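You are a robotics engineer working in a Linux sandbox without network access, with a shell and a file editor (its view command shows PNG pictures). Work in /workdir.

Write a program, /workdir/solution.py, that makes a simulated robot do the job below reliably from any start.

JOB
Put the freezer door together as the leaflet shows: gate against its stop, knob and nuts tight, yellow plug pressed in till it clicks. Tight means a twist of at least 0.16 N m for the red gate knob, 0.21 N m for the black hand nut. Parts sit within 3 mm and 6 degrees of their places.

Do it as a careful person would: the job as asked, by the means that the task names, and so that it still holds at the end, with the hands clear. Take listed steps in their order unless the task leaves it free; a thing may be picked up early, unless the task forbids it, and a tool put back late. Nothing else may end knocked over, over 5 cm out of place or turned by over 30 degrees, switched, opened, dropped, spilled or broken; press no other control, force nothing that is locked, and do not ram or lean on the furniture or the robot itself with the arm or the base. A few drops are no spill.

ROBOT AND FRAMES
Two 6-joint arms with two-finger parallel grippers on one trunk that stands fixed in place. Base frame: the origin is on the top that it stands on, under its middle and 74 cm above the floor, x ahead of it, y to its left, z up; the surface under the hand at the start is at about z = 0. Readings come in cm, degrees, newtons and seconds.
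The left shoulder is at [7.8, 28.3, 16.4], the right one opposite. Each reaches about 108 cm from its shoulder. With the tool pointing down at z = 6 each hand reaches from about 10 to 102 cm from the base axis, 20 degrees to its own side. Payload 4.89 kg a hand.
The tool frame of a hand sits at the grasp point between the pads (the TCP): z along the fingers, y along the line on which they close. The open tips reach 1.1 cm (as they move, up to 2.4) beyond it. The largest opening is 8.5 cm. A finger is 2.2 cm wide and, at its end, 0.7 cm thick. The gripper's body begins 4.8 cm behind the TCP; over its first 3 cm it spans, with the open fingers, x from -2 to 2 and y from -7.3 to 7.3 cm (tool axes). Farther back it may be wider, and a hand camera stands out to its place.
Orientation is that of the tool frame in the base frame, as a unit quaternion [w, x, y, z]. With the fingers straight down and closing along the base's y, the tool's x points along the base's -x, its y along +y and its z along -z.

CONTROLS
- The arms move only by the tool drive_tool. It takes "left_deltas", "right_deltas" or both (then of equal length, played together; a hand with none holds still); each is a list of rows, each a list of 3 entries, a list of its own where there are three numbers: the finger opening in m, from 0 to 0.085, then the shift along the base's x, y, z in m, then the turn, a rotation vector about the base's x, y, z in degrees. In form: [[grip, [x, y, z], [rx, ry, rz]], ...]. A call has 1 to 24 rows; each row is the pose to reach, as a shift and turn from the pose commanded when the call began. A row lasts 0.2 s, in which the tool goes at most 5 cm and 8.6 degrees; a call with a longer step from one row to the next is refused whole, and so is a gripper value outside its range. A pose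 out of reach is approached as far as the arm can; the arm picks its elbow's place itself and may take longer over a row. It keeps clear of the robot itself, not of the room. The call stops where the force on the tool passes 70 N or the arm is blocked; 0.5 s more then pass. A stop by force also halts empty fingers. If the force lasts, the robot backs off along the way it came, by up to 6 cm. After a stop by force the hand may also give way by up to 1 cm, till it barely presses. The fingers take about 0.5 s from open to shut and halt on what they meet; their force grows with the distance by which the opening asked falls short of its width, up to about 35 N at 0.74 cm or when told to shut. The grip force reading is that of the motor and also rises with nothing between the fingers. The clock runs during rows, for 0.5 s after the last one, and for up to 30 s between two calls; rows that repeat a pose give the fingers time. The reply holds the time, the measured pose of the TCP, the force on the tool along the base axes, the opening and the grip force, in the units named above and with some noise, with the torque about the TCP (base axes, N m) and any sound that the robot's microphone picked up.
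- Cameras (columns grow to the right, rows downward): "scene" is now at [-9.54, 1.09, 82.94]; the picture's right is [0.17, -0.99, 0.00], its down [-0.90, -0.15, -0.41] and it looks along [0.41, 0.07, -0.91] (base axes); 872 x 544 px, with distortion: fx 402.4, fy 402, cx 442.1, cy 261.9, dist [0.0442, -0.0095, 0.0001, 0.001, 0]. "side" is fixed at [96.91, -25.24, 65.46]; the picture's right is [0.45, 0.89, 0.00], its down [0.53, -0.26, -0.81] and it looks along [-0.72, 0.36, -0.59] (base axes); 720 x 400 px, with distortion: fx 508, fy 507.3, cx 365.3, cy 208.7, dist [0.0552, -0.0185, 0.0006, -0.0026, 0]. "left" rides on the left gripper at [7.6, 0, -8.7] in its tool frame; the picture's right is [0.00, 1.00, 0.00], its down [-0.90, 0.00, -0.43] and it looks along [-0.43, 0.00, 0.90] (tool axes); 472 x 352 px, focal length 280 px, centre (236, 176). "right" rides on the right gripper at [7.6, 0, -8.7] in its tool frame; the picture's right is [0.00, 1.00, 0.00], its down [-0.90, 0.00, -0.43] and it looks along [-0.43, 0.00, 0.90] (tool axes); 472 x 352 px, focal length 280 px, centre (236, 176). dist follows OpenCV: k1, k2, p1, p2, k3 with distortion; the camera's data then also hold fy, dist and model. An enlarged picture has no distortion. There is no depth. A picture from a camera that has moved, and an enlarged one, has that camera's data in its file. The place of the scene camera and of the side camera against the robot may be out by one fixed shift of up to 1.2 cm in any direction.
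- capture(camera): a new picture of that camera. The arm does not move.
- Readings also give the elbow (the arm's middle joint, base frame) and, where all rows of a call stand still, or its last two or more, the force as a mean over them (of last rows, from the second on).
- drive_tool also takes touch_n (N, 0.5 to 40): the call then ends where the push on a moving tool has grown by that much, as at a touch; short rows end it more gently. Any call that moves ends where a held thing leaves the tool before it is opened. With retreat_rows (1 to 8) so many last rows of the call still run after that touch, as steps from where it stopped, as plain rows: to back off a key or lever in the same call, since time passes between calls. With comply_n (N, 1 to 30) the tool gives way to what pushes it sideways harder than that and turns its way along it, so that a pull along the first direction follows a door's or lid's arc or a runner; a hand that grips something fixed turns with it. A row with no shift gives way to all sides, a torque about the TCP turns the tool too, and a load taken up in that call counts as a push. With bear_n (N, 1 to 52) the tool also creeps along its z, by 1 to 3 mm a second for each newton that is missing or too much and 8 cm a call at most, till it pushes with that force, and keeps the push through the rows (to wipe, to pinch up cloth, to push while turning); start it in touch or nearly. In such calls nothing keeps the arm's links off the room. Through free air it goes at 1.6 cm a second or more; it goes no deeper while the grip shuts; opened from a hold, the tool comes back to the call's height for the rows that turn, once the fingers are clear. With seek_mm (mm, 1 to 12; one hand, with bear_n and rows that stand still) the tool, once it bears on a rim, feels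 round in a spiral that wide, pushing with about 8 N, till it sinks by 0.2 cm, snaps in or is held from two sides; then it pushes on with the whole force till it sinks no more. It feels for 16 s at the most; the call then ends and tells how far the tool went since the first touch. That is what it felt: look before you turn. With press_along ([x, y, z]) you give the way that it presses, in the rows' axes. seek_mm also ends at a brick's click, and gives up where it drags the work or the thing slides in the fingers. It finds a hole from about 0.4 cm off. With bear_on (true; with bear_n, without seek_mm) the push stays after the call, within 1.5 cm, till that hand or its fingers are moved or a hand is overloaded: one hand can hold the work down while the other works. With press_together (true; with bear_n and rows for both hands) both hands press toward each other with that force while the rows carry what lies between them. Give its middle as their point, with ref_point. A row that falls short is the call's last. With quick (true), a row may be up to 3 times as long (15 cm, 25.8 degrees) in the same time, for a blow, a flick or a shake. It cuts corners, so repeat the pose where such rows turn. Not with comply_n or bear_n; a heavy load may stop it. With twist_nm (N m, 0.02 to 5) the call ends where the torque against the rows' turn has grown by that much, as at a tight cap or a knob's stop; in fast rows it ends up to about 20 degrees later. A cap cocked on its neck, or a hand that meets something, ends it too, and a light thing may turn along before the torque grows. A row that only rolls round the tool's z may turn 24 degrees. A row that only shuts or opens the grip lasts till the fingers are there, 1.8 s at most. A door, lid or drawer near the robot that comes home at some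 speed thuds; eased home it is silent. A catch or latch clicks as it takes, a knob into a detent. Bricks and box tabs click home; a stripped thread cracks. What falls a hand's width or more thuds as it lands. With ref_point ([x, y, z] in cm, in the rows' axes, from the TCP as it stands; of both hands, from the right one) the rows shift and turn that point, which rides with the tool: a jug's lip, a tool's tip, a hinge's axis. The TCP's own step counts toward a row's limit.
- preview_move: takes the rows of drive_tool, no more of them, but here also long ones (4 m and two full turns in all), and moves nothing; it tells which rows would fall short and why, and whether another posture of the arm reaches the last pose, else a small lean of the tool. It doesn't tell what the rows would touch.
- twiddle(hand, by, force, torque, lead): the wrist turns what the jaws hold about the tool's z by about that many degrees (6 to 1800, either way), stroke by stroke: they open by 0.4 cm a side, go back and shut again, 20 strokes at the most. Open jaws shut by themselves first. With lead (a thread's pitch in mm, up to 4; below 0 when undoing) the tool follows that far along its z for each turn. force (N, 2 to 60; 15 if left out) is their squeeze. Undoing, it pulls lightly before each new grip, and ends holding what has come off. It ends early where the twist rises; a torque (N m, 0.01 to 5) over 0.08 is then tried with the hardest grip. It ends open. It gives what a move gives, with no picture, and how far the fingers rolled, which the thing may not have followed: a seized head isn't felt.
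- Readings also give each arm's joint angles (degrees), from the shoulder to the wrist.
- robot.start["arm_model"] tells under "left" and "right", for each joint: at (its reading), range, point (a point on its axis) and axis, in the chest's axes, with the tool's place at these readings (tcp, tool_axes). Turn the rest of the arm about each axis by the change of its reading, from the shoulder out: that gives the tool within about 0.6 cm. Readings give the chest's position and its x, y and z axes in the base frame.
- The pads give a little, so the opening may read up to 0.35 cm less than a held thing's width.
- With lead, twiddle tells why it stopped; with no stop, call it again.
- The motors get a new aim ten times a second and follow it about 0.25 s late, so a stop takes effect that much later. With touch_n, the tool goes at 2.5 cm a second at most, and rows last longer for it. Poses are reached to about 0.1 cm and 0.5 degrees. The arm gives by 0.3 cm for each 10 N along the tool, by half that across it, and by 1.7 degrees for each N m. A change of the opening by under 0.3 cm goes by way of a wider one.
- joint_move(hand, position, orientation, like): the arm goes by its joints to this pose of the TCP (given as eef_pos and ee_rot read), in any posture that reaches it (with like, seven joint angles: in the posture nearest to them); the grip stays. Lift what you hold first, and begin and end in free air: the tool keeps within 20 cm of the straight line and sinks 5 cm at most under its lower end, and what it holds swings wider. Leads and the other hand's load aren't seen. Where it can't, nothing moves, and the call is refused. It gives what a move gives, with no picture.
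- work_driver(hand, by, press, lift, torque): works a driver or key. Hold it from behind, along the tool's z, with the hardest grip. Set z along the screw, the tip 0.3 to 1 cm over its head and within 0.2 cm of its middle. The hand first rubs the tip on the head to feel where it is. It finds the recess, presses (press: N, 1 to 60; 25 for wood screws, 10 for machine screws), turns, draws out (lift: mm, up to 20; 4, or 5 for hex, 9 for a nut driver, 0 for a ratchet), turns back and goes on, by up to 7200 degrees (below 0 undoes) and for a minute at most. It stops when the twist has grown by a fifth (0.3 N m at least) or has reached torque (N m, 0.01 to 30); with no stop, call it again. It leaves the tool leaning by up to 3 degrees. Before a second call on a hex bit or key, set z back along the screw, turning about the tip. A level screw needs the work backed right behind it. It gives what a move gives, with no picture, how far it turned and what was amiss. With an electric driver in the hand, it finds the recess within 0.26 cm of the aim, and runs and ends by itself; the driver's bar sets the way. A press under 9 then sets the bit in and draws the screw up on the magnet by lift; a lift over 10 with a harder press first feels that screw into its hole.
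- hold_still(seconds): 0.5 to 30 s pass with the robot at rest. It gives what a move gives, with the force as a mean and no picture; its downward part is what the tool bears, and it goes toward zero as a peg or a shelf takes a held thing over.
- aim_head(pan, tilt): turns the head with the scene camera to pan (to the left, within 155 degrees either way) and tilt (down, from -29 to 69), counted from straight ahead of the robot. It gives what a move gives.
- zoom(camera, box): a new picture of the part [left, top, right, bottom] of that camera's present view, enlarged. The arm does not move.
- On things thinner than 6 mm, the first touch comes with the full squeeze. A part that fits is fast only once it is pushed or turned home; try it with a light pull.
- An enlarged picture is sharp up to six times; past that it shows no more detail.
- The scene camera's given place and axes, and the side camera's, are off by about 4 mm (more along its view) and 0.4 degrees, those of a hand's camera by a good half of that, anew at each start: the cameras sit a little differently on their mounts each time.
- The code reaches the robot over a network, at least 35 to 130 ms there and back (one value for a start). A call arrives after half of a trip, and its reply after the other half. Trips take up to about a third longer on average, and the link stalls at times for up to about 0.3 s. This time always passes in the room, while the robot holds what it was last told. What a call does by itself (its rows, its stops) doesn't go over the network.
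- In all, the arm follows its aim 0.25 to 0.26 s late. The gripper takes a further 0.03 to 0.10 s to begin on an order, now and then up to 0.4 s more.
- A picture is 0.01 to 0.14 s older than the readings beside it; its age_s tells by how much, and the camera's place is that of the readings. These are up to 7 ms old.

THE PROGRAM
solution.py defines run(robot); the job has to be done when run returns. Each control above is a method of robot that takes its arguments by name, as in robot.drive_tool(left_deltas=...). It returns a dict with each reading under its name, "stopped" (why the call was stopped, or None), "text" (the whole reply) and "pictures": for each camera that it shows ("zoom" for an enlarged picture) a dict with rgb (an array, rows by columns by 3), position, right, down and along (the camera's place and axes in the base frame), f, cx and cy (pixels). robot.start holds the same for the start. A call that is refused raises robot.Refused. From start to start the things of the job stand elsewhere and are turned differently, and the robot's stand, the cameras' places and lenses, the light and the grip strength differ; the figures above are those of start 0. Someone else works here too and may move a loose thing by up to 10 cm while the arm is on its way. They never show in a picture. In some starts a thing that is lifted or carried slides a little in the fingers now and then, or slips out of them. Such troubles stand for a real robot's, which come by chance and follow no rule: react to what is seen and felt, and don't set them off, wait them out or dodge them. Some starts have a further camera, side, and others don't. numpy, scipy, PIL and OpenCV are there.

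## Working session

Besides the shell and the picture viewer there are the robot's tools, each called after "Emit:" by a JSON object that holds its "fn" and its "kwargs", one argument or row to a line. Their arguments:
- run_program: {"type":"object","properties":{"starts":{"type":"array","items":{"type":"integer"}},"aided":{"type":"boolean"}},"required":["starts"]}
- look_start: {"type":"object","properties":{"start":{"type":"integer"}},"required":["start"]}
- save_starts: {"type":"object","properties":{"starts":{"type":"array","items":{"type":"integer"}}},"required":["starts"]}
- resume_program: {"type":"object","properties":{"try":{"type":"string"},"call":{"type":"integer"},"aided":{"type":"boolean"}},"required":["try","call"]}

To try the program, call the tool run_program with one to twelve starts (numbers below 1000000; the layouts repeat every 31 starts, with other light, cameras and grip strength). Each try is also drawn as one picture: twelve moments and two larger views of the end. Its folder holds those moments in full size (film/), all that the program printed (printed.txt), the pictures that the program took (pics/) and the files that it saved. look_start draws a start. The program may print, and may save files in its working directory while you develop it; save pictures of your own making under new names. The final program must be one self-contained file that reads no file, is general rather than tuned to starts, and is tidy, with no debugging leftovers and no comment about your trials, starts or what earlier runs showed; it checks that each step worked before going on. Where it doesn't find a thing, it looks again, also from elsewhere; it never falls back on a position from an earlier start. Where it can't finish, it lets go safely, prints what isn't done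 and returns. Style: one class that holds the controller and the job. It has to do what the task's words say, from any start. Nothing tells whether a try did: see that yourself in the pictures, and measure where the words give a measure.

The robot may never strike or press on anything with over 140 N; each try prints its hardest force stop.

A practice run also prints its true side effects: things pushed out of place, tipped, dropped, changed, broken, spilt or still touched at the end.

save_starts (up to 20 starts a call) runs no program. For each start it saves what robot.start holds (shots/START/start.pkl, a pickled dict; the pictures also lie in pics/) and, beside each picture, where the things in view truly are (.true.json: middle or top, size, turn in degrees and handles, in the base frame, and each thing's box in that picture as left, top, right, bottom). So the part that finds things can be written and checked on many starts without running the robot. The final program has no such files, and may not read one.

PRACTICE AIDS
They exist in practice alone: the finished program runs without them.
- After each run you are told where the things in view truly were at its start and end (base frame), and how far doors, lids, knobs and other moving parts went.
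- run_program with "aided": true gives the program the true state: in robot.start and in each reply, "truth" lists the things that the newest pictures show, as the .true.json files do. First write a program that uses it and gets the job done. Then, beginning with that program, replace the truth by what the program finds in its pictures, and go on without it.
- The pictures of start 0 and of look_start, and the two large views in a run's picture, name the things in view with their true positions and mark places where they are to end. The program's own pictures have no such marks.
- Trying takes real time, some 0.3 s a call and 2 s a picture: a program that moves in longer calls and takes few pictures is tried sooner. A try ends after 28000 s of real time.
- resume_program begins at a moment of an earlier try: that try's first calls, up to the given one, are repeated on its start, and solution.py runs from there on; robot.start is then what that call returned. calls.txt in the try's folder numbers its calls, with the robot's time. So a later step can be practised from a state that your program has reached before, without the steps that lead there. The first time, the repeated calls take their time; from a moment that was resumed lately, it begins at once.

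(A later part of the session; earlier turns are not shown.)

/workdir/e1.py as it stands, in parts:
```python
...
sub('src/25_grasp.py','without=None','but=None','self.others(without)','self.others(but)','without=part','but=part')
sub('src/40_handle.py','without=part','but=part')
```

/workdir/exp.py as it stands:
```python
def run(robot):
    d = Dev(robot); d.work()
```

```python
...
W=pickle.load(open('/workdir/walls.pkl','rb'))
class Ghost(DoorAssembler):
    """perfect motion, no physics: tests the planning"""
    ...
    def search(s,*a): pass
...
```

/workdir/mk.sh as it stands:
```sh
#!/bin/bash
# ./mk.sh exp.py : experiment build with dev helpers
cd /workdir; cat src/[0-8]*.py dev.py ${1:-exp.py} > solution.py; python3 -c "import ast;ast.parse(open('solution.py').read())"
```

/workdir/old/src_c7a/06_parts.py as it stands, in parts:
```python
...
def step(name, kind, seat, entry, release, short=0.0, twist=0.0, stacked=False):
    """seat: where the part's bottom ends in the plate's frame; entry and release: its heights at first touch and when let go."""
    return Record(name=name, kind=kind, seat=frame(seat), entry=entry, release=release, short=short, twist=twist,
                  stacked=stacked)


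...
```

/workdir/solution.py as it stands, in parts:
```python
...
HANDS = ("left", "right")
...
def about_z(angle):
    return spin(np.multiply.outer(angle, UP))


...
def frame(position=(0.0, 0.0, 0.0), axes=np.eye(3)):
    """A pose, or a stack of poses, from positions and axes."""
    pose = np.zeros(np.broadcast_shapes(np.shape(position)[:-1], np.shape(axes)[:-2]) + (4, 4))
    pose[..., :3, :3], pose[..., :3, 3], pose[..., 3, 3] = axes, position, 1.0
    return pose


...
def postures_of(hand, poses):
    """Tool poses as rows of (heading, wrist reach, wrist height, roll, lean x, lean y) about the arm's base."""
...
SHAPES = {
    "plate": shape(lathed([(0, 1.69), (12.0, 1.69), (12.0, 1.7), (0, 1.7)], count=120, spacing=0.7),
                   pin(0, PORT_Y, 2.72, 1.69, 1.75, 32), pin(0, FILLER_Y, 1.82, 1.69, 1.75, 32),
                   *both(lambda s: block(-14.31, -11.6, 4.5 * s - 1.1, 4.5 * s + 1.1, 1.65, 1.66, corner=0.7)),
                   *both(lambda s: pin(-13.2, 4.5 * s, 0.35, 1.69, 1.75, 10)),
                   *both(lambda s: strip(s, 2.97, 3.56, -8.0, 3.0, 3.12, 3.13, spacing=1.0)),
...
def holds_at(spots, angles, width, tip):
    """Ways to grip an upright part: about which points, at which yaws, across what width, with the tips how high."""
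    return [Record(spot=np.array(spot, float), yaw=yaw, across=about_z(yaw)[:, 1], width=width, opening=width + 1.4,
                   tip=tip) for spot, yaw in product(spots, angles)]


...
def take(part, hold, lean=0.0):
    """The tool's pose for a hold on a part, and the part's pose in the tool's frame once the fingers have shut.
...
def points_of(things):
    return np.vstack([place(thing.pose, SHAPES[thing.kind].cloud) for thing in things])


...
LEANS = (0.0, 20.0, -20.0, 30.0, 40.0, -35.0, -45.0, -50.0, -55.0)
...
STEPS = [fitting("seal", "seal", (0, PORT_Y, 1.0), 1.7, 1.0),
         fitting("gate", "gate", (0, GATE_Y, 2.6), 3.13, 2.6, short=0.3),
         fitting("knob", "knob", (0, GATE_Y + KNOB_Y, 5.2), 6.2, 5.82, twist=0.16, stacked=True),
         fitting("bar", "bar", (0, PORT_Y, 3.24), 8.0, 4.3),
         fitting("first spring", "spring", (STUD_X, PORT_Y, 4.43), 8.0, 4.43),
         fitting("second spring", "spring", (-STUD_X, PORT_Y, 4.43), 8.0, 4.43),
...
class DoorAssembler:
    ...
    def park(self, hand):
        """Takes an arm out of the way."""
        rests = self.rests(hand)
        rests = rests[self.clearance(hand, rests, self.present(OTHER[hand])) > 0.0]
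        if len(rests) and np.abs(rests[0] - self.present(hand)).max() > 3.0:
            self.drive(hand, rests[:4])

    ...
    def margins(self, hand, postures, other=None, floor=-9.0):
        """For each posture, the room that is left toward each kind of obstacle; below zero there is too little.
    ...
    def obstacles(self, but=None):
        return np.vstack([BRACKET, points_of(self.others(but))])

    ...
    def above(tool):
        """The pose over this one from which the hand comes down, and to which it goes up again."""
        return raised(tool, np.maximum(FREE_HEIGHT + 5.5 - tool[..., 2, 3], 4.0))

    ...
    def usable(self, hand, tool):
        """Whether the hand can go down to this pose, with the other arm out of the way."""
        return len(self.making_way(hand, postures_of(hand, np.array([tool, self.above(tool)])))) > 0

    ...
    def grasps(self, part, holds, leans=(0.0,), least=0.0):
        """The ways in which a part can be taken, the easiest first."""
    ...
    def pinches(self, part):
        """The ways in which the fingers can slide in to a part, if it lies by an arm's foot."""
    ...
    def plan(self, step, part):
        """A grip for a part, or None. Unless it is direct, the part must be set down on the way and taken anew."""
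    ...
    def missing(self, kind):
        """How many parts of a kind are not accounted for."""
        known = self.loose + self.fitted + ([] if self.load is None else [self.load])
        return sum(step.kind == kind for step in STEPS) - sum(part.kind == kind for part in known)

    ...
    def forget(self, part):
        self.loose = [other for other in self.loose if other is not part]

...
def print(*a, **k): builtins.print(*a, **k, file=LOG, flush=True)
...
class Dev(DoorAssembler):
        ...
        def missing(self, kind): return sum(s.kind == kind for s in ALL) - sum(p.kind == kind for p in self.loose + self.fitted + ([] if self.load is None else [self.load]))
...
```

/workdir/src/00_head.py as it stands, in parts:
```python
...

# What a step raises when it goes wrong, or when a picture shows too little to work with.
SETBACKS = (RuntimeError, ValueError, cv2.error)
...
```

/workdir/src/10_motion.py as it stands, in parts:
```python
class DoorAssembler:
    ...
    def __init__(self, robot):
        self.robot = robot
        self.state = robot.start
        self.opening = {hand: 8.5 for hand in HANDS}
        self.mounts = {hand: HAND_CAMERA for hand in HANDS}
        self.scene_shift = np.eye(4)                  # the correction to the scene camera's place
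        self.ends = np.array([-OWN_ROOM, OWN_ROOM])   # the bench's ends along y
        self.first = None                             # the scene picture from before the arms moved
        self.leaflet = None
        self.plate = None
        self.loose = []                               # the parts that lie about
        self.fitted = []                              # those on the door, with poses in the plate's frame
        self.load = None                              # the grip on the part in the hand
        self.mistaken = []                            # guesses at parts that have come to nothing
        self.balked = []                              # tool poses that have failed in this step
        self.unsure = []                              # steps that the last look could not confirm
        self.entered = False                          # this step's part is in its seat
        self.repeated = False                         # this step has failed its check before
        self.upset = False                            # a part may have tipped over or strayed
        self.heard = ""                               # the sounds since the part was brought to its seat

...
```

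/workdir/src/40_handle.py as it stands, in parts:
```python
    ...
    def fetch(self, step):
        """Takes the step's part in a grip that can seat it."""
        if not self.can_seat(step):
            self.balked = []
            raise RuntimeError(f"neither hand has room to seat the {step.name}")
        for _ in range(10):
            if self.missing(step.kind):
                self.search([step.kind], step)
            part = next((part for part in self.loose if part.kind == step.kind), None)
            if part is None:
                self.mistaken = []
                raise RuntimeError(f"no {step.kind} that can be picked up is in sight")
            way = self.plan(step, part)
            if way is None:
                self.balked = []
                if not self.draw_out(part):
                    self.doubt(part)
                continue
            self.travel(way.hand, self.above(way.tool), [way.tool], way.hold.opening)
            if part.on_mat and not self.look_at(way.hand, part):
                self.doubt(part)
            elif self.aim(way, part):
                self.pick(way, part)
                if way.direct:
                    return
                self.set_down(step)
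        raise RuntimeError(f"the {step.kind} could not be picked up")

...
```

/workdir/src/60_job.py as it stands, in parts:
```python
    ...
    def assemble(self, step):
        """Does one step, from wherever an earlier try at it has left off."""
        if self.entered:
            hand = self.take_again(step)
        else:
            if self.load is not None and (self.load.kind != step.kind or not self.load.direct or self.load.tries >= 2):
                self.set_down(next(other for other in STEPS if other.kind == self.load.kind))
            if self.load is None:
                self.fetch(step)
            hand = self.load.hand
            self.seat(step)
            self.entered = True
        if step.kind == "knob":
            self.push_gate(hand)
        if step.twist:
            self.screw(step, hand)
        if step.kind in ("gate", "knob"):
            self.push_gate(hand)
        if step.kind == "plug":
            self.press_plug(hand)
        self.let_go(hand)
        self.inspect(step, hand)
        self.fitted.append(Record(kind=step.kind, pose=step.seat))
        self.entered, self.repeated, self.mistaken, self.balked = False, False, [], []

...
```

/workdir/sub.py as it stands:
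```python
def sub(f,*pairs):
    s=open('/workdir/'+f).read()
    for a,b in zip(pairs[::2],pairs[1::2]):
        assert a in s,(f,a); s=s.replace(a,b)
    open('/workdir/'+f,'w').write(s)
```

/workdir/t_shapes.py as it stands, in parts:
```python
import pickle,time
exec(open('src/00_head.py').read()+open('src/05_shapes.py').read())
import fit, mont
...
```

Emit:
{"fn": "resume_program", "kwargs": {
  "try": "047_start52",
  "call": 59,
  "aided": true
}}

```text
start 52: the program ran to its end; ended at 242 s after 110 calls; force stops 0; side effects: none; picture: runs/050_start52/film.png
truly, at the start (base frame, cm): round steel door plate middle [25.0, 0.2, 4.0], turned -90.0 degrees; red port seal middle [13.6, 27.5, 0.8], turned 123.0 degrees; white slide gate middle [27.5, 27.4, 1.8], turned -105.0 degrees; pressure bar middle [44.5, -27.9, 0.6], turned 86.0 degrees; gate spring middle [44.8, -16.3, 1.0], turned -22.0 degrees; gate spring middle [25.9, -38.6, 1.0], turned 47.0 degrees; steel chute middle [19.6, 17.9, 2.5], turned 179.0 degrees; steel filler neck middle [14.4, -19.5, 2.4], turned 76.0 degrees; black hand nut middle [30.3, -38.6, 0.9], turned -177.0 degrees; black hand nut middle [25.6, -28.5, 0.9], turned 126.0 degrees; red gate knob middle [35.3, 17.6, 1.5], turned -27.0 degrees; yellow filler plug middle [33.4, -23.3, 1.4], turned 176.0 degrees; door leaflet middle [51.8, 8.2, 13.3], turned -91.0 degrees
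truly, at the end (base frame, cm): round steel door plate middle [25.0, 0.2, 4.0], turned -90.0 degrees; red port seal middle [20.3, -1.0, 1.8], turned 115.0 degrees; white slide gate middle [27.5, 27.4, 1.8], turned -105.0 degrees; pressure bar middle [44.5, -27.9, 0.6], turned 86.0 degrees; gate spring middle [44.8, -16.3, 1.0], turned -22.0 degrees; gate spring middle [25.9, -38.6, 1.0], turned 47.0 degrees; steel chute middle [19.6, 17.9, 2.5], turned 179.0 degrees; steel filler neck middle [14.4, -19.5, 2.4], turned 76.0 degrees; black hand nut middle [30.3, -38.6, 0.9], turned -177.0 degrees; black hand nut middle [25.6, -28.5, 0.9], turned 126.0 degrees; red gate knob middle [35.3, 17.6, 1.5], turned -27.0 degrees; yellow filler plug middle [33.4, -23.3, 1.4], turned 176.0 degrees
```

```bash
cd /workdir; cut -c1-260 $(ls -d runs/*start52* | tail -1)/log.txt | head -80
```

```text
  25 calib   a0.84 [ 0.06  0.15 -0.11]
  39 calib   a0.90 [-0.11  0.14  0.08]
survey ends [-67.  64.] shift [-0.68  0.2 ] [] [] []
   41 drive l  t157 [17.89, 32.75, 14.75] yaw-37.4 F [0.1, 0.2, 0.8] M [-0.01, 0.01, 0.01] w 6.62 0.0 
  42 look    s0.48 a0.78 v1.00 [13.15 36.66] err[ 0.05  0.06 -0.02] yaw0 tilt0
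   43 drive l  t159 [18.15, 33.16, 5.55] yaw-37.2 F [-0.4, 0.9, -0.1] M [0.03, 0.04, -0.05] w 6.62 0.0 
   44 drive l  t160 [17.98, 32.89, 5.44] yaw-37.1 F [-0.2, -0.1, 0.2] M [0.01, -0.01, 0.0] w 6.62 0.0 
   45 drive l  t161 [17.87, 32.99, 5.45] yaw-37.6 F [0.8, -0.4, -0.1] M [-0.02, 0.01, 0.02] w 6.62 0.1 
   46 drive l {'touch_n': 5.0} t163 [17.88, 33.08, 2.45] yaw-37.1 F [-1.0, 0.3, -0.3] M [0.0, 0.01, 0.0] w 6.62 0.1 
   47 drive l {'touch_n': 5.0} t164 [17.97, 32.99, 2.43] yaw-37.6 F [-0.4, 0.0, -0.2] M [-0.03, -0.01, -0.03] w 6.62 0.0 
   PREVIEW left hand would fall short: row 1 (row 1: the arm would meet the robot's body; short by 1.0 cm and 0.0 degrees; no clear posture reaches the last pose from here)
   PREVIEW left hand would fall short: row 1 (row 1: the arm would meet the robot's body; short by 0.7 cm and 0.0 degrees; no clear posture reaches the last pose from here)
   PREVIEW left hand would fall short: row 1 (row 1: the arm would meet the robot's body; short by 0.4 cm and 0.0 degrees; no clear posture reaches the last pose from here; it does with the tool turned by [-15.0, 12.0, 23.0] degrees about the base axes)
   52 drive l {'touch_n': 5.0} t168 [14.56, 35.64, 2.49] yaw-37.2 F [0.6, 0.0, -0.2] M [-0.02, 0.02, 0.0] w 6.62 0.1 
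   53 drive l  t169 [14.52, 35.63, 2.51] yaw-37.2 F [-0.9, 0.5, 1.1] M [0.02, 0.06, 0.0] w 5.21 43.3 
  53 pinched left True 5.21 5.253670112319288 [14.52 35.63  2.51] [14.46 35.66  2.44]
   54 drive l {'touch_n': 15.0} t171 [17.83, 33.02, 2.52] yaw-37.4 F [0.3, 0.0, 0.0] M [0.0, 0.0, 0.01] w 5.21 42.7 
   55 drive l  t172 [17.82, 33.02, 2.52] yaw-37.4 F [-0.2, -1.1, 0.3] M [0.02, 0.03, 0.01] w 6.01 0.1 
   56 drive l  t174 [17.95, 33.0, 4.54] yaw-37.4 F [0.6, 0.6, -0.3] M [-0.02, 0.02, -0.03] w 6.01 0.1 
   57 drive l  t175 [17.78, 33.1, 14.91] yaw-37.2 F [0.1, -0.6, 0.2] M [-0.03, 0.01, 0.01] w 6.01 0.0 
  60 look    s0.51 a0.95 v0.55 [16.53 34.06] err[ 0.03  0.06 -0.01] yaw0 tilt0
  60 PICK seal left lean-35 w0.9 tilt0 shift
  68 gripped a0.26 [0.05 0.05 0.03] g42 err[-0.24  0.7  -0.21] yaw0 tilt5
  83 look    s0.86 a0.89 v1.00 [18.6 32.3] err[-0.    0.   -0.02] yaw0 tilt0
  83 PICK seal right lean0 w0.9 tilt0 
  91 gripped a0.64 [0.07 0.03 0.  ] g43 err[-0.12  0.07 -0.01] yaw0 tilt1
  95 load    a0.70 v0.54 d [ 0.    0.   -0.01] [0. 0. 0.] w 0.87 err[-0.06  0.02 -0.07] yaw0 tilt1
  95 plate   a0.96 v0.56 moved [ 0.07 -0.01] -0.00
 100 touched [-0.02 -0.05  0.01] z1.01 [-0.2  0.3 -0.4]
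 105 plate   a0.96 v0.57 moved [-0.03  0.02] 0.03
 105 inspect seal err[-0.08  0.01 -0.02] yaw0 tilt0  t238 real168
 105 seated  seal 1 s0.85 a0.89 v1.00 [0.05 0.05 0.  ] tilt0.0
The door is assembled.
```

```bash
cd /workdir; ./mk.sh; ./py lint.py | tail -1; ./final.sh; cp solution.py old/final_d.py; rm -rf old/src_final_d; cp -r src old/src_final_d
```

```text
unknown set() unused {'run'}
unused {None, '__init__', 'run'} 1996 lines
```

Emit:
{"fn": "run_program", "kwargs": {
  "starts": [83,63,64,65]
}}

```text
start 83: the program ran to its end; ended at 872 s after 559 calls; force stops 0; side effects: none; picture: runs/051_start83/film.png
truly, at the start (base frame, cm): round steel door plate middle [25.0, 0.2, 4.0], turned -90.0 degrees; red port seal middle [13.6, 27.5, 0.8], turned 123.0 degrees; white slide gate middle [27.5, 27.4, 1.8], turned -105.0 degrees; pressure bar middle [44.5, -27.9, 0.6], turned 86.0 degrees; gate spring middle [44.8, -16.3, 1.0], turned -22.0 degrees; gate spring middle [25.9, -38.6, 1.0], turned 47.0 degrees; steel chute middle [19.6, 17.9, 2.5], turned 179.0 degrees; steel filler neck middle [14.4, -19.5, 2.4], turned 76.0 degrees; black hand nut middle [30.3, -38.6, 0.9], turned -177.0 degrees; black hand nut middle [25.6, -28.5, 0.9], turned 126.0 degrees; red gate knob middle [35.3, 17.6, 1.5], turned -27.0 degrees; yellow filler plug middle [33.4, -23.3, 1.4], turned 176.0 degrees; door leaflet middle [51.8, 8.2, 13.3], turned -91.0 degrees
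truly, at the end (base frame, cm): round steel door plate middle [25.0, 0.2, 4.0], turned -90.0 degrees; red port seal middle [20.1, -0.9, 1.8], turned 126.0 degrees; white slide gate middle [21.5, -0.9, 4.4], turned -90.0 degrees; pressure bar middle [20.2, -1.0, 3.8], turned -90.0 degrees; gate spring middle [20.1, -6.2, 5.4], turned -51.0 degrees; gate spring middle [20.1, 4.4, 5.4], turned 14.0 degrees; steel chute middle [15.2, -1.0, 4.2], turned -90.0 degrees; steel filler neck middle [33.1, -1.0, 3.5], turned 107.0 degrees; black hand nut middle [20.2, -6.3, 7.3], turned 142.0 degrees; black hand nut middle [20.2, 4.3, 7.3], turned 79.0 degrees; red gate knob middle [24.7, -0.9, 6.7], turned -46.0 degrees; yellow filler plug middle [33.1, -1.0, 6.6], turned -158.0 degrees
The knob is tightened to 0.29 N m.
The first nut is tightened to 0.27 N m.
The second nut is tightened to 0.33 N m.
The plug has clicked home.
The door is assembled.

start 63: the program ran to its end; ended at 873 s after 555 calls; force stops 0; side effects: none; picture: runs/051_start63/film.png
truly, at the start (base frame, cm): round steel door plate middle [30.5, -2.2, 4.0], turned -89.0 degrees; red port seal middle [41.6, 25.7, 0.8], turned -80.0 degrees; white slide gate middle [13.8, 26.9, 1.8], turned -132.0 degrees; pressure bar middle [7.1, -14.6, 0.6], turned -31.0 degrees; gate spring middle [12.4, 1.1, 1.0], turned 95.0 degrees; gate spring middle [43.4, -23.8, 1.0], turned -105.0 degrees; steel chute middle [40.2, 39.4, 2.5], turned 0.0 degrees; steel filler neck middle [50.2, -28.1, 2.4], turned 166.0 degrees; black hand nut middle [19.4, -36.7, 0.9], turned -51.0 degrees; black hand nut middle [42.6, -40.1, 0.9], turned -87.0 degrees; red gate knob middle [36.5, 14.8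, 1.5], turned -125.0 degrees; yellow filler plug middle [36.1, -21.3, 1.4], turned 52.0 degrees; door leaflet middle [63.1, -2.4, 13.3], turned -90.0 degrees; glove carton middle [68.0, 46.0, 6.0], turned -95.0 degrees
truly, at the end (base frame, cm): round steel door plate middle [30.5, -2.2, 4.0], turned -89.0 degrees; red port seal middle [25.6, -3.5, 1.8], turned -167.0 degrees; white slide gate middle [27.0, -3.4, 4.4], turned -89.0 degrees; pressure bar middle [25.6, -3.6, 3.8], turned -89.0 degrees; gate spring middle [25.9, -8.8, 5.4], turned 94.0 degrees; gate spring middle [25.7, 1.8, 5.4], turned -45.0 degrees; steel chute middle [20.7, -3.7, 4.2], turned -88.0 degrees; steel filler neck middle [38.7, -3.2, 3.5], turned 139.0 degrees; black hand nut middle [25.8, -8.8, 7.3], turned 2.0 degrees; black hand nut middle [25.6, 1.8, 7.3], turned -31.0 degrees; red gate knob middle [30.2, -3.4, 6.7], turned -113.0 degrees; yellow filler plug middle [38.7, -3.2, 6.6], turned 83.0 degrees
The knob is tightened to 0.26 N m.
The first nut is tightened to 0.35 N m.
The second nut is tightened to 0.34 N m.
The plug has clicked home.
The door is assembled.

start 64: the program ran to its end; ended at 5938 s after 5224 calls; force stops 0; side effects: none; picture: runs/051_start64/film.png
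truly, at the start (base frame, cm): round steel door plate middle [29.5, 3.6, 4.0], turned -2.0 degrees; red port seal middle [7.2, -26.1, 0.8], turned -17.0 degrees; white slide gate middle [36.6, -19.0, 1.8], turned 169.0 degrees; pressure bar middle [3.6, 26.8, 0.6], turned -166.0 degrees; gate spring middle [9.2, 1.1, 1.0], turned 133.0 degrees; gate spring middle [22.2, 26.4, 1.0], turned -176.0 degrees; steel chute middle [29.9, -29.3, 2.5], turned -2.0 degrees; steel filler neck middle [25.2, 43.4, 2.4], turned 53.0 degrees; black hand nut middle [31.2, 31.0, 0.9], turned -150.0 degrees; black hand nut middle [15.9, 25.2, 0.9], turned -6.0 degrees; red gate knob middle [-0.4, -15.2, 1.5], turned -63.0 degrees; yellow filler plug middle [8.0, 7.4, 1.4], turned -165.0 degrees
truly, at the end (base frame, cm): round steel door plate middle [29.5, 3.6, 4.0], turned -2.0 degrees; red port seal middle [30.5, -1.2, 1.8], turned 25.0 degrees; white slide gate middle [30.6, 0.1, 4.4], turned -3.0 degrees; pressure bar middle [5.6, 33.7, 0.6], turned -158.0 degrees; gate spring middle [9.2, 1.1, 1.0], turned 133.0 degrees; gate spring middle [22.2, 26.4, 1.0], turned -176.0 degrees; steel chute middle [29.9, -29.3, 2.5], turned -2.0 degrees; steel filler neck middle [25.2, 43.4, 2.4], turned 53.0 degrees; black hand nut middle [31.2, 31.0, 0.9], turned -150.0 degrees; black hand nut middle [15.9, 25.2, 0.9], turned -6.0 degrees; red gate knob middle [30.7, 3.3, 6.7], turned -30.0 degrees; yellow filler plug middle [8.0, 7.4, 1.4], turned -165.0 degrees
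The knob is tightened to 0.26 N m.
Setback: the fingers did not close on the bar.
Setback: the bar could not be picked up.
Setback: the bar could not be picked up.
Setback: no bar that can be picked up is in sight.
Setback: the bar could not be picked up.
Setback: no bar that can be picked up is in sight.
Setback: the bar could not be picked up.
Setback: the bar could not be picked up.
Setback: no bar that can be picked up is in sight.
Setback: the bar could not be picked up.
Stopped: the bar could not be picked up.
Not done: bar, first spring, second spring, first nut, second nut, chute, neck, plug

start 65: the program ran to its end; ended at 897 s after 584 calls; force stops 0; side effects: none; picture: runs/051_start65/film.png
truly, at the start (base frame, cm): round steel door plate middle [29.6, -6.1, 4.0], turned -95.0 degrees; red port seal middle [26.2, 34.3, 0.8], turned 86.0 degrees; white slide gate middle [9.7, 26.7, 1.8], turned 152.0 degrees; pressure bar middle [16.3, -35.4, 0.6], turned -102.0 degrees; gate spring middle [42.0, -25.8, 1.0], turned -110.0 degrees; gate spring middle [12.6, 0.8, 1.0], turned -107.0 degrees; steel chute middle [37.2, 24.5, 2.5], turned 7.0 degrees; steel filler neck middle [1.5, -27.6, 2.4], turned -53.0 degrees; black hand nut middle [23.2, -43.6, 0.9], turned 121.0 degrees; black hand nut middle [29.6, -42.2, 0.9], turned 95.0 degrees; red gate knob middle [31.5, 18.8, 1.5], turned -51.0 degrees; yellow filler plug middle [38.5, -36.2, 1.4], turned -82.0 degrees; door leaflet middle [57.7, -15.0, 13.3], turned -93.0 degrees
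truly, at the end (base frame, cm): round steel door plate middle [29.5, -6.0, 4.0], turned -95.0 degrees; red port seal middle [24.7, -6.7, 1.8], turned 114.0 degrees; white slide gate middle [26.0, -6.8, 4.4], turned -95.0 degrees; pressure bar middle [24.6, -6.9, 3.8], turned -95.0 degrees; gate spring middle [25.1, -1.4, 5.4], turned -56.0 degrees; gate spring middle [24.2, -12.0, 5.4], turned -52.0 degrees; steel chute middle [19.6, -6.3, 4.2], turned -95.0 degrees; steel filler neck middle [37.6, -8.0, 3.5], turned -28.0 degrees; black hand nut middle [25.1, -1.5, 7.3], turned 82.0 degrees; black hand nut middle [24.2, -12.1, 7.3], turned 53.0 degrees; red gate knob middle [29.2, -7.1, 6.7], turned -107.0 degrees; yellow filler plug middle [37.6, -8.0, 6.6], turned -58.0 degrees
The knob is tightened to 0.27 N m.
Setback: the fingers did not close on the spring.
The first nut is tightened to 0.31 N m.
The second nut is tightened to 0.38 N m.
The plug has clicked home.
The door is assembled.
```

```bash
cd /workdir; cmp solution.py old/final_d.py && echo "solution.py is final_d"; ls -d runs/05*; for s in 83 63 64 65; do echo $s $(stat -c %y runs/051_start$s/pics/000_scene.png | cut -c12-19) $(stat -c %y runs/051_start$s/film.png | cut -c12-19); done; nproc
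cat > t_64.py <<'EOF'
from ghost import *
g=Ghost(2); g.ends=W[2]
for h in HANDS: g.park(h)
for st in STEPS[:3]:
    g.forget([q for q in g.loose if q.kind==st.kind][0]); g.fitted.append(Record(kind=st.kind,pose=st.seat))
p=[q for q in g.loose if q.kind=='bar'][0]; p.pose=frame([5.6,33.7,0],about_z(-158.))
c=points_of([p]); print('r',norm(c[:,:2]-[6,42],axis=1).min(),norm(c[:,:2]-[6,42],axis=1).max(),'len',np.ptp(SHAPES['bar'].cloud,axis=0))
t=time.time(); w=g.plan(STEPS[3],p); print('plan',w and (w.hand,w.lean,w.direct,w.hold.spot),time.time()-t, 'pinches',len(g.pinches(p)))
pts=g.obstacles(but=p)
for x in (-3.5,3.5,-5.0,5.0):
  for hold in holds_at([(x,0,.8)],[0,180],2.2,.25):
    for h in HANDS:
        o=[]
        for lean in LEANS:
            w=take(p,hold,lean); m=g.margins(h,postures_of(h,np.array([w.tool,g.above(w.tool)]))).min(0); o.append('%d:%d/%.1f%s'%(lean,m.argmin(),m.min(),'+' if m.min()>0 and g.usable(h,w.tool) else ''))
        print(x,hold.yaw,h,*o)
EOF
timeout 60 ./py t_64.py
```

```text
solution.py is final_d
runs/050_start52
runs/051_start63
runs/051_start64
runs/051_start65
runs/051_start83
83 00:00:00 00:00:00
63 00:00:00 00:00:00
64 00:00:00 00:00:00
65 00:00:00 00:00:00
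2
r 6.455887694045464 12.927911639153635 len [13.16  2.18  1.3 ]
plan None 0.722630500793457 pinches 0
-3.5 0 left 0:11/-99.0 20:11/-99.0 -20:11/-99.0 30:11/-99.0 40:11/-99.0 -35:11/-99.0 -45:11/-99.0 -50:11/-99.0 -55:7/-13.1
-3.5 0 right 0:4/-0.6 20:4/-0.6 -20:4/-0.6 30:4/-0.5 40:4/-0.5 -35:4/-0.5 -45:4/-0.5 -50:6/-1.8 -55:6/-4.0
-3.5 180 left 0:11/-99.0 20:11/-99.0 -20:11/-99.0 30:11/-99.0 40:11/-99.0 -35:11/-99.0 -45:0/-9.1 -50:0/-9.3 -55:0/-9.0
-3.5 180 right 0:4/-0.6 20:4/-0.6 -20:4/-0.6 30:4/-0.6 40:4/-0.5 -35:4/-0.5 -45:4/-0.5 -50:11/-99.0 -55:11/-99.0
3.5 0 left 0:11/-99.0 20:11/-99.0 -20:11/-99.0 30:11/-99.0 40:11/-99.0 -35:7/-16.8 -45:7/-10.7 -50:7/-7.6 -55:6/-5.6
3.5 0 right 0:4/-0.2 20:4/-0.2 -20:4/-0.2 30:4/-0.3 40:4/-0.3 -35:6/-1.3 -45:6/-4.9 -50:6/-5.6 -55:6/-5.6
3.5 180 left 0:11/-99.0 20:11/-99.0 -20:11/-99.0 30:11/-99.0 40:7/-13.8 -35:11/-99.0 -45:11/-99.0 -50:11/-99.0 -55:11/-99.0
3.5 180 right 0:4/-0.2 20:6/-1.4 -20:4/-0.2 30:6/-3.3 40:6/-3.5 -35:4/-0.3 -45:4/-0.4 -50:4/-0.4 -55:4/-0.4
-5.0 0 left 0:11/-99.0 20:11/-99.0 -20:11/-99.0 30:11/-99.0 40:11/-99.0 -35:11/-99.0 -45:11/-99.0 -50:11/-99.0 -55:11/-99.0
-5.0 0 right 0:4/-0.5 20:4/-0.5 -20:4/-0.5 30:4/-0.5 40:4/-0.5 -35:4/-0.5 -45:4/-0.6 -50:6/-0.7 -55:6/-2.8
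-5.0 180 left 0:11/-99.0 20:11/-99.0 -20:11/-99.0 30:11/-99.0 40:11/-99.0 -35:11/-99.0 -45:0/-8.7 -50:0/-8.5 -55:0/-8.1
-5.0 180 right 0:4/-0.5 20:4/-0.5 -20:4/-0.5 30:4/-0.5 40:4/-0.6 -35:4/-0.5 -45:11/-99.0 -50:11/-99.0 -55:11/-99.0
5.0 0 left 0:11/-99.0 20:11/-99.0 -20:11/-99.0 30:11/-99.0 40:11/-99.0 -35:7/-15.0 -45:7/-8.9 -50:7/-5.9 -55:6/-5.6
5.0 0 right 0:4/-0.1 20:4/-0.1 -20:4/-0.0 30:4/-0.2 40:4/-0.2 -35:6/-2.5 -45:6/-5.6 -50:6/-5.6 -55:6/-5.6
5.0 180 left 0:11/-99.0 20:11/-99.0 -20:11/-99.0 30:7/-17.8 40:7/-12.0 -35:11/-99.0 -45:11/-99.0 -50:11/-99.0 -55:11/-99.0
5.0 180 right 0:4/-0.1 20:6/-2.5 -20:4/-0.1 30:6/-3.5 40:6/-3.8 -35:4/-0.2 -45:4/-0.3 -50:4/-0.3 -55:4/-0.3
```

View /workdir/runs/051_start64/film.png

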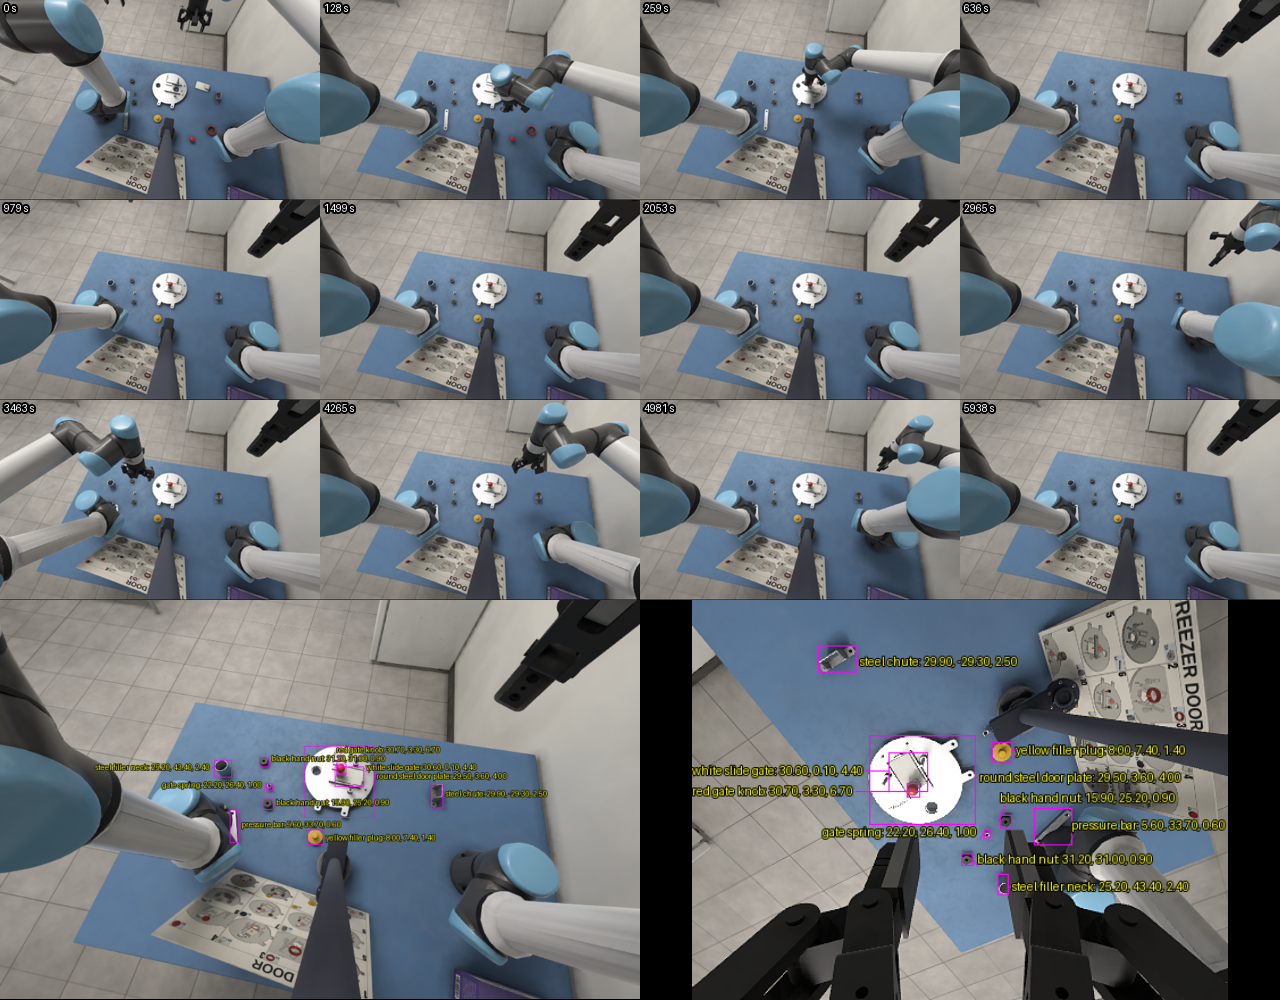

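```bash
cd /workdir; cat > /tmp/p7.py <<'EOF'
import sys; sys.path.insert(0,'/workdir')
from sub import sub
sub('src/00_head.py','''# What a step raises when''','''# How often the bench is searched for one step's part before the job is given up.
MAX_SEARCHES = 12

# What a step raises when''')
sub('src/10_motion.py','''        self.balked = []                              # tool''','''        self.searches = 0                             # how often this step's part has been searched for
        self.balked = []                              # tool''')
sub('src/40_handle.py','''            if self.missing(step.kind):
                self.search([step.kind], step)
''','''            if self.missing(step.kind) and self.searches < MAX_SEARCHES:
                self.searches += 1
                self.search([step.kind], step)
''')
sub('src/60_job.py','self.entered, self.repeated, self.mistaken, self.balked = False, False, [], []','self.entered, self.repeated, self.searches, self.mistaken, self.balked = False, False, 0, [], []')
EOF
python3 /tmp/p7.py; ./final.sh; diff solution.py old/final_d.py
cat > t_64b.py <<'EOF'
from ghost import *
g=Ghost(2); g.ends=W[2]
for h in HANDS: g.park(h)
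for st in STEPS[:3]:
    g.forget([q for q in g.loose if q.kind==st.kind][0]); g.fitted.append(Record(kind=st.kind,pose=st.seat))
p=[q for q in g.loose if q.kind=='bar'][0]; p.pose=frame([5.6,33.7,0],about_z(-158.))
for x in (5.6,6.0):
    print(x,[(w.hand,w.lean,w.hold.yaw) for w in g.grasps(p,holds_at([(x,0,.8),(-x,0,.8)],[0,180],2.2,.25),LEANS,-.9)])
EOF
timeout 40 ./py t_64b.py & timeout 40 ./py ghost.py - 4 5; wait
```

```text
unused {None, '__init__', 'run'} 2001 lines
35,37d34
< # How often the bench is searched for one step's part before the job is given up.
< MAX_SEARCHES = 12
< 
957d953
<         self.searches = 0                             # how often this step's part has been searched for
1580,1581c1576
<             if self.missing(step.kind) and self.searches < MAX_SEARCHES:
<                 self.searches += 1
---
>             if self.missing(step.kind):
1926c1921
<         self.entered, self.repeated, self.searches, self.mistaken, self.balked = False, False, 0, [], []
---
>         self.entered, self.repeated, self.mistaken, self.balked = False, False, [], []
5.6 []
6.0 []
4 [-62.  70.] l r r r l l r l l l r r rows 564 wall6.1 10s
5 [-66.  65.] r r l l l r-50 l l r l r r rows 514 wall4.5 9s
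```

```bash
cd /workdir; cp solution.py old/final_e.py; grep -n -i "open(\|pickle\|truth\|trace\|debug" solution.py; grep -c "^class " solution.py
```

```text
1
```

Emit:
{"fn": "run_program", "kwargs": {
  "starts": [66,67]
}}

```text
start 66: the program ran to its end; ended at 951 s after 607 calls; force stops 0; side effects: none; picture: runs/052_start66/film.png
truly, at the start (base frame, cm): round steel door plate middle [24.4, 2.1, 4.0], turned 179.0 degrees; red port seal middle [43.5, 18.6, 0.8], turned -100.0 degrees; white slide gate middle [21.2, 40.9, 1.8], turned 63.0 degrees; pressure bar middle [24.4, -33.2, 0.6], turned 6.0 degrees; gate spring middle [11.5, -13.0, 1.0], turned -143.0 degrees; gate spring middle [44.7, 0.1, 1.0], turned 42.0 degrees; steel chute middle [42.2, 36.7, 2.5], turned -149.0 degrees; steel filler neck middle [45.2, -20.3, 2.4], turned -42.0 degrees; black hand nut middle [14.8, -24.9, 0.9], turned -172.0 degrees; black hand nut middle [23.2, -23.4, 0.9], turned -96.0 degrees; red gate knob middle [20.0, 21.4, 1.5], turned -123.0 degrees; yellow filler plug middle [28.4, -16.0, 1.4], turned 68.0 degrees; door leaflet middle [62.3, 4.7, 13.3], turned -95.0 degrees
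truly, at the end (base frame, cm): round steel door plate middle [24.4, 2.2, 4.0], turned 179.0 degrees; red port seal middle [23.3, 6.9, 1.8], turned 82.0 degrees; white slide gate middle [23.2, 5.5, 4.4], turned 178.0 degrees; pressure bar middle [23.3, 7.0, 3.8], turned 179.0 degrees; gate spring middle [28.5, 7.0, 5.4], turned -85.0 degrees; gate spring middle [17.9, 7.0, 5.4], turned 71.0 degrees; steel chute middle [23.4, 11.9, 4.2], turned 179.0 degrees; steel filler neck middle [23.1, -6.1, 3.5], turned 15.0 degrees; black hand nut middle [18.0, 7.1, 7.3], turned 174.0 degrees; black hand nut middle [28.6, 6.9, 7.3], turned 146.0 degrees; red gate knob middle [23.1, 2.3, 6.7], turned -119.0 degrees; yellow filler plug middle [23.1, -6.1, 6.6], turned 91.0 degrees
The knob is tightened to 0.26 N m.
Setback: the spring slipped out of the fingers.
The first nut is tightened to 0.41 N m.
Setback: the nut slipped out of the fingers.
Setback: the nut slipped out of the fingers.
The second nut is tightened to 0.41 N m.
Setback: the neck slipped out of the fingers.
The plug has clicked home.
The door is assembled.

start 67: the program ran to its end; ended at 2135 s after 1336 calls; force stops 0; side effects: none; picture: runs/052_start67/film.png
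truly, at the start (base frame, cm): round steel door plate middle [30.5, -0.7, 4.0], turned 9.0 degrees; red port seal middle [16.0, 20.9, 0.8], turned -50.0 degrees; white slide gate middle [27.8, 34.7, 1.8], turned -59.0 degrees; pressure bar middle [19.3, -23.3, 0.6], turned -92.0 degrees; gate spring middle [9.6, -21.3, 1.0], turned 117.0 degrees; gate spring middle [7.3, -30.1, 1.0], turned 24.0 degrees; steel chute middle [50.9, 17.5, 2.5], turned -133.0 degrees; steel filler neck middle [30.9, -22.6, 2.4], turned 140.0 degrees; black hand nut middle [31.1, -33.0, 0.9], turned 99.0 degrees; black hand nut middle [40.1, -36.5, 0.9], turned -97.0 degrees; red gate knob middle [31.9, 17.3, 1.5], turned -94.0 degrees; yellow filler plug middle [45.1, -25.0, 1.4], turned -140.0 degrees; door leaflet middle [62.3, -11.4, 13.3], turned -90.0 degrees; glove carton middle [68.0, 46.0, 6.0], turned -95.0 degrees
truly, at the end (base frame, cm): round steel door plate middle [30.5, -0.7, 4.0], turned 9.0 degrees; red port seal middle [32.4, -5.2, 1.8], turned 87.0 degrees; white slide gate middle [32.2, -3.9, 4.4], turned 8.0 degrees; pressure bar middle [32.4, -5.2, 3.8], turned -170.0 degrees; gate spring middle [37.7, -4.5, 5.4], turned -170.0 degrees; gate spring middle [37.8, -4.4, 7.4], turned 48.0 degrees; steel chute middle [50.9, 17.5, 2.5], turned -133.0 degrees; steel filler neck middle [30.9, -22.6, 2.4], turned 140.0 degrees; black hand nut middle [31.1, -33.0, 0.9], turned 99.0 degrees; black hand nut middle [40.1, -36.5, 0.9], turned -97.0 degrees; red gate knob middle [31.8, -0.7, 6.7], turned -108.0 degrees; yellow filler plug middle [45.1, -25.0, 1.4], turned -140.0 degrees
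Setback: the gate does not go in.
Setback: the gate did not meet its stop.
The knob is tightened to 0.26 N m.
Setback: the first spring does not sit in its place.
Setback: the fingers did not close on the spring.
Setback: the fingers did not close on the spring.
Setback: what was taken for the spring does not come up.
Setback: the first spring does not sit in its place.
Setback: no spring that can be picked up is in sight.
Setback: no spring that can be picked up is in sight.
Setback: no spring that can be picked up is in sight.
Setback: no spring that can be picked up is in sight.
Setback: no spring that can be picked up is in sight.
Stopped: no spring that can be picked up is in sight.
Not done: first spring, second spring, first nut, second nut, chute, neck, plug
```

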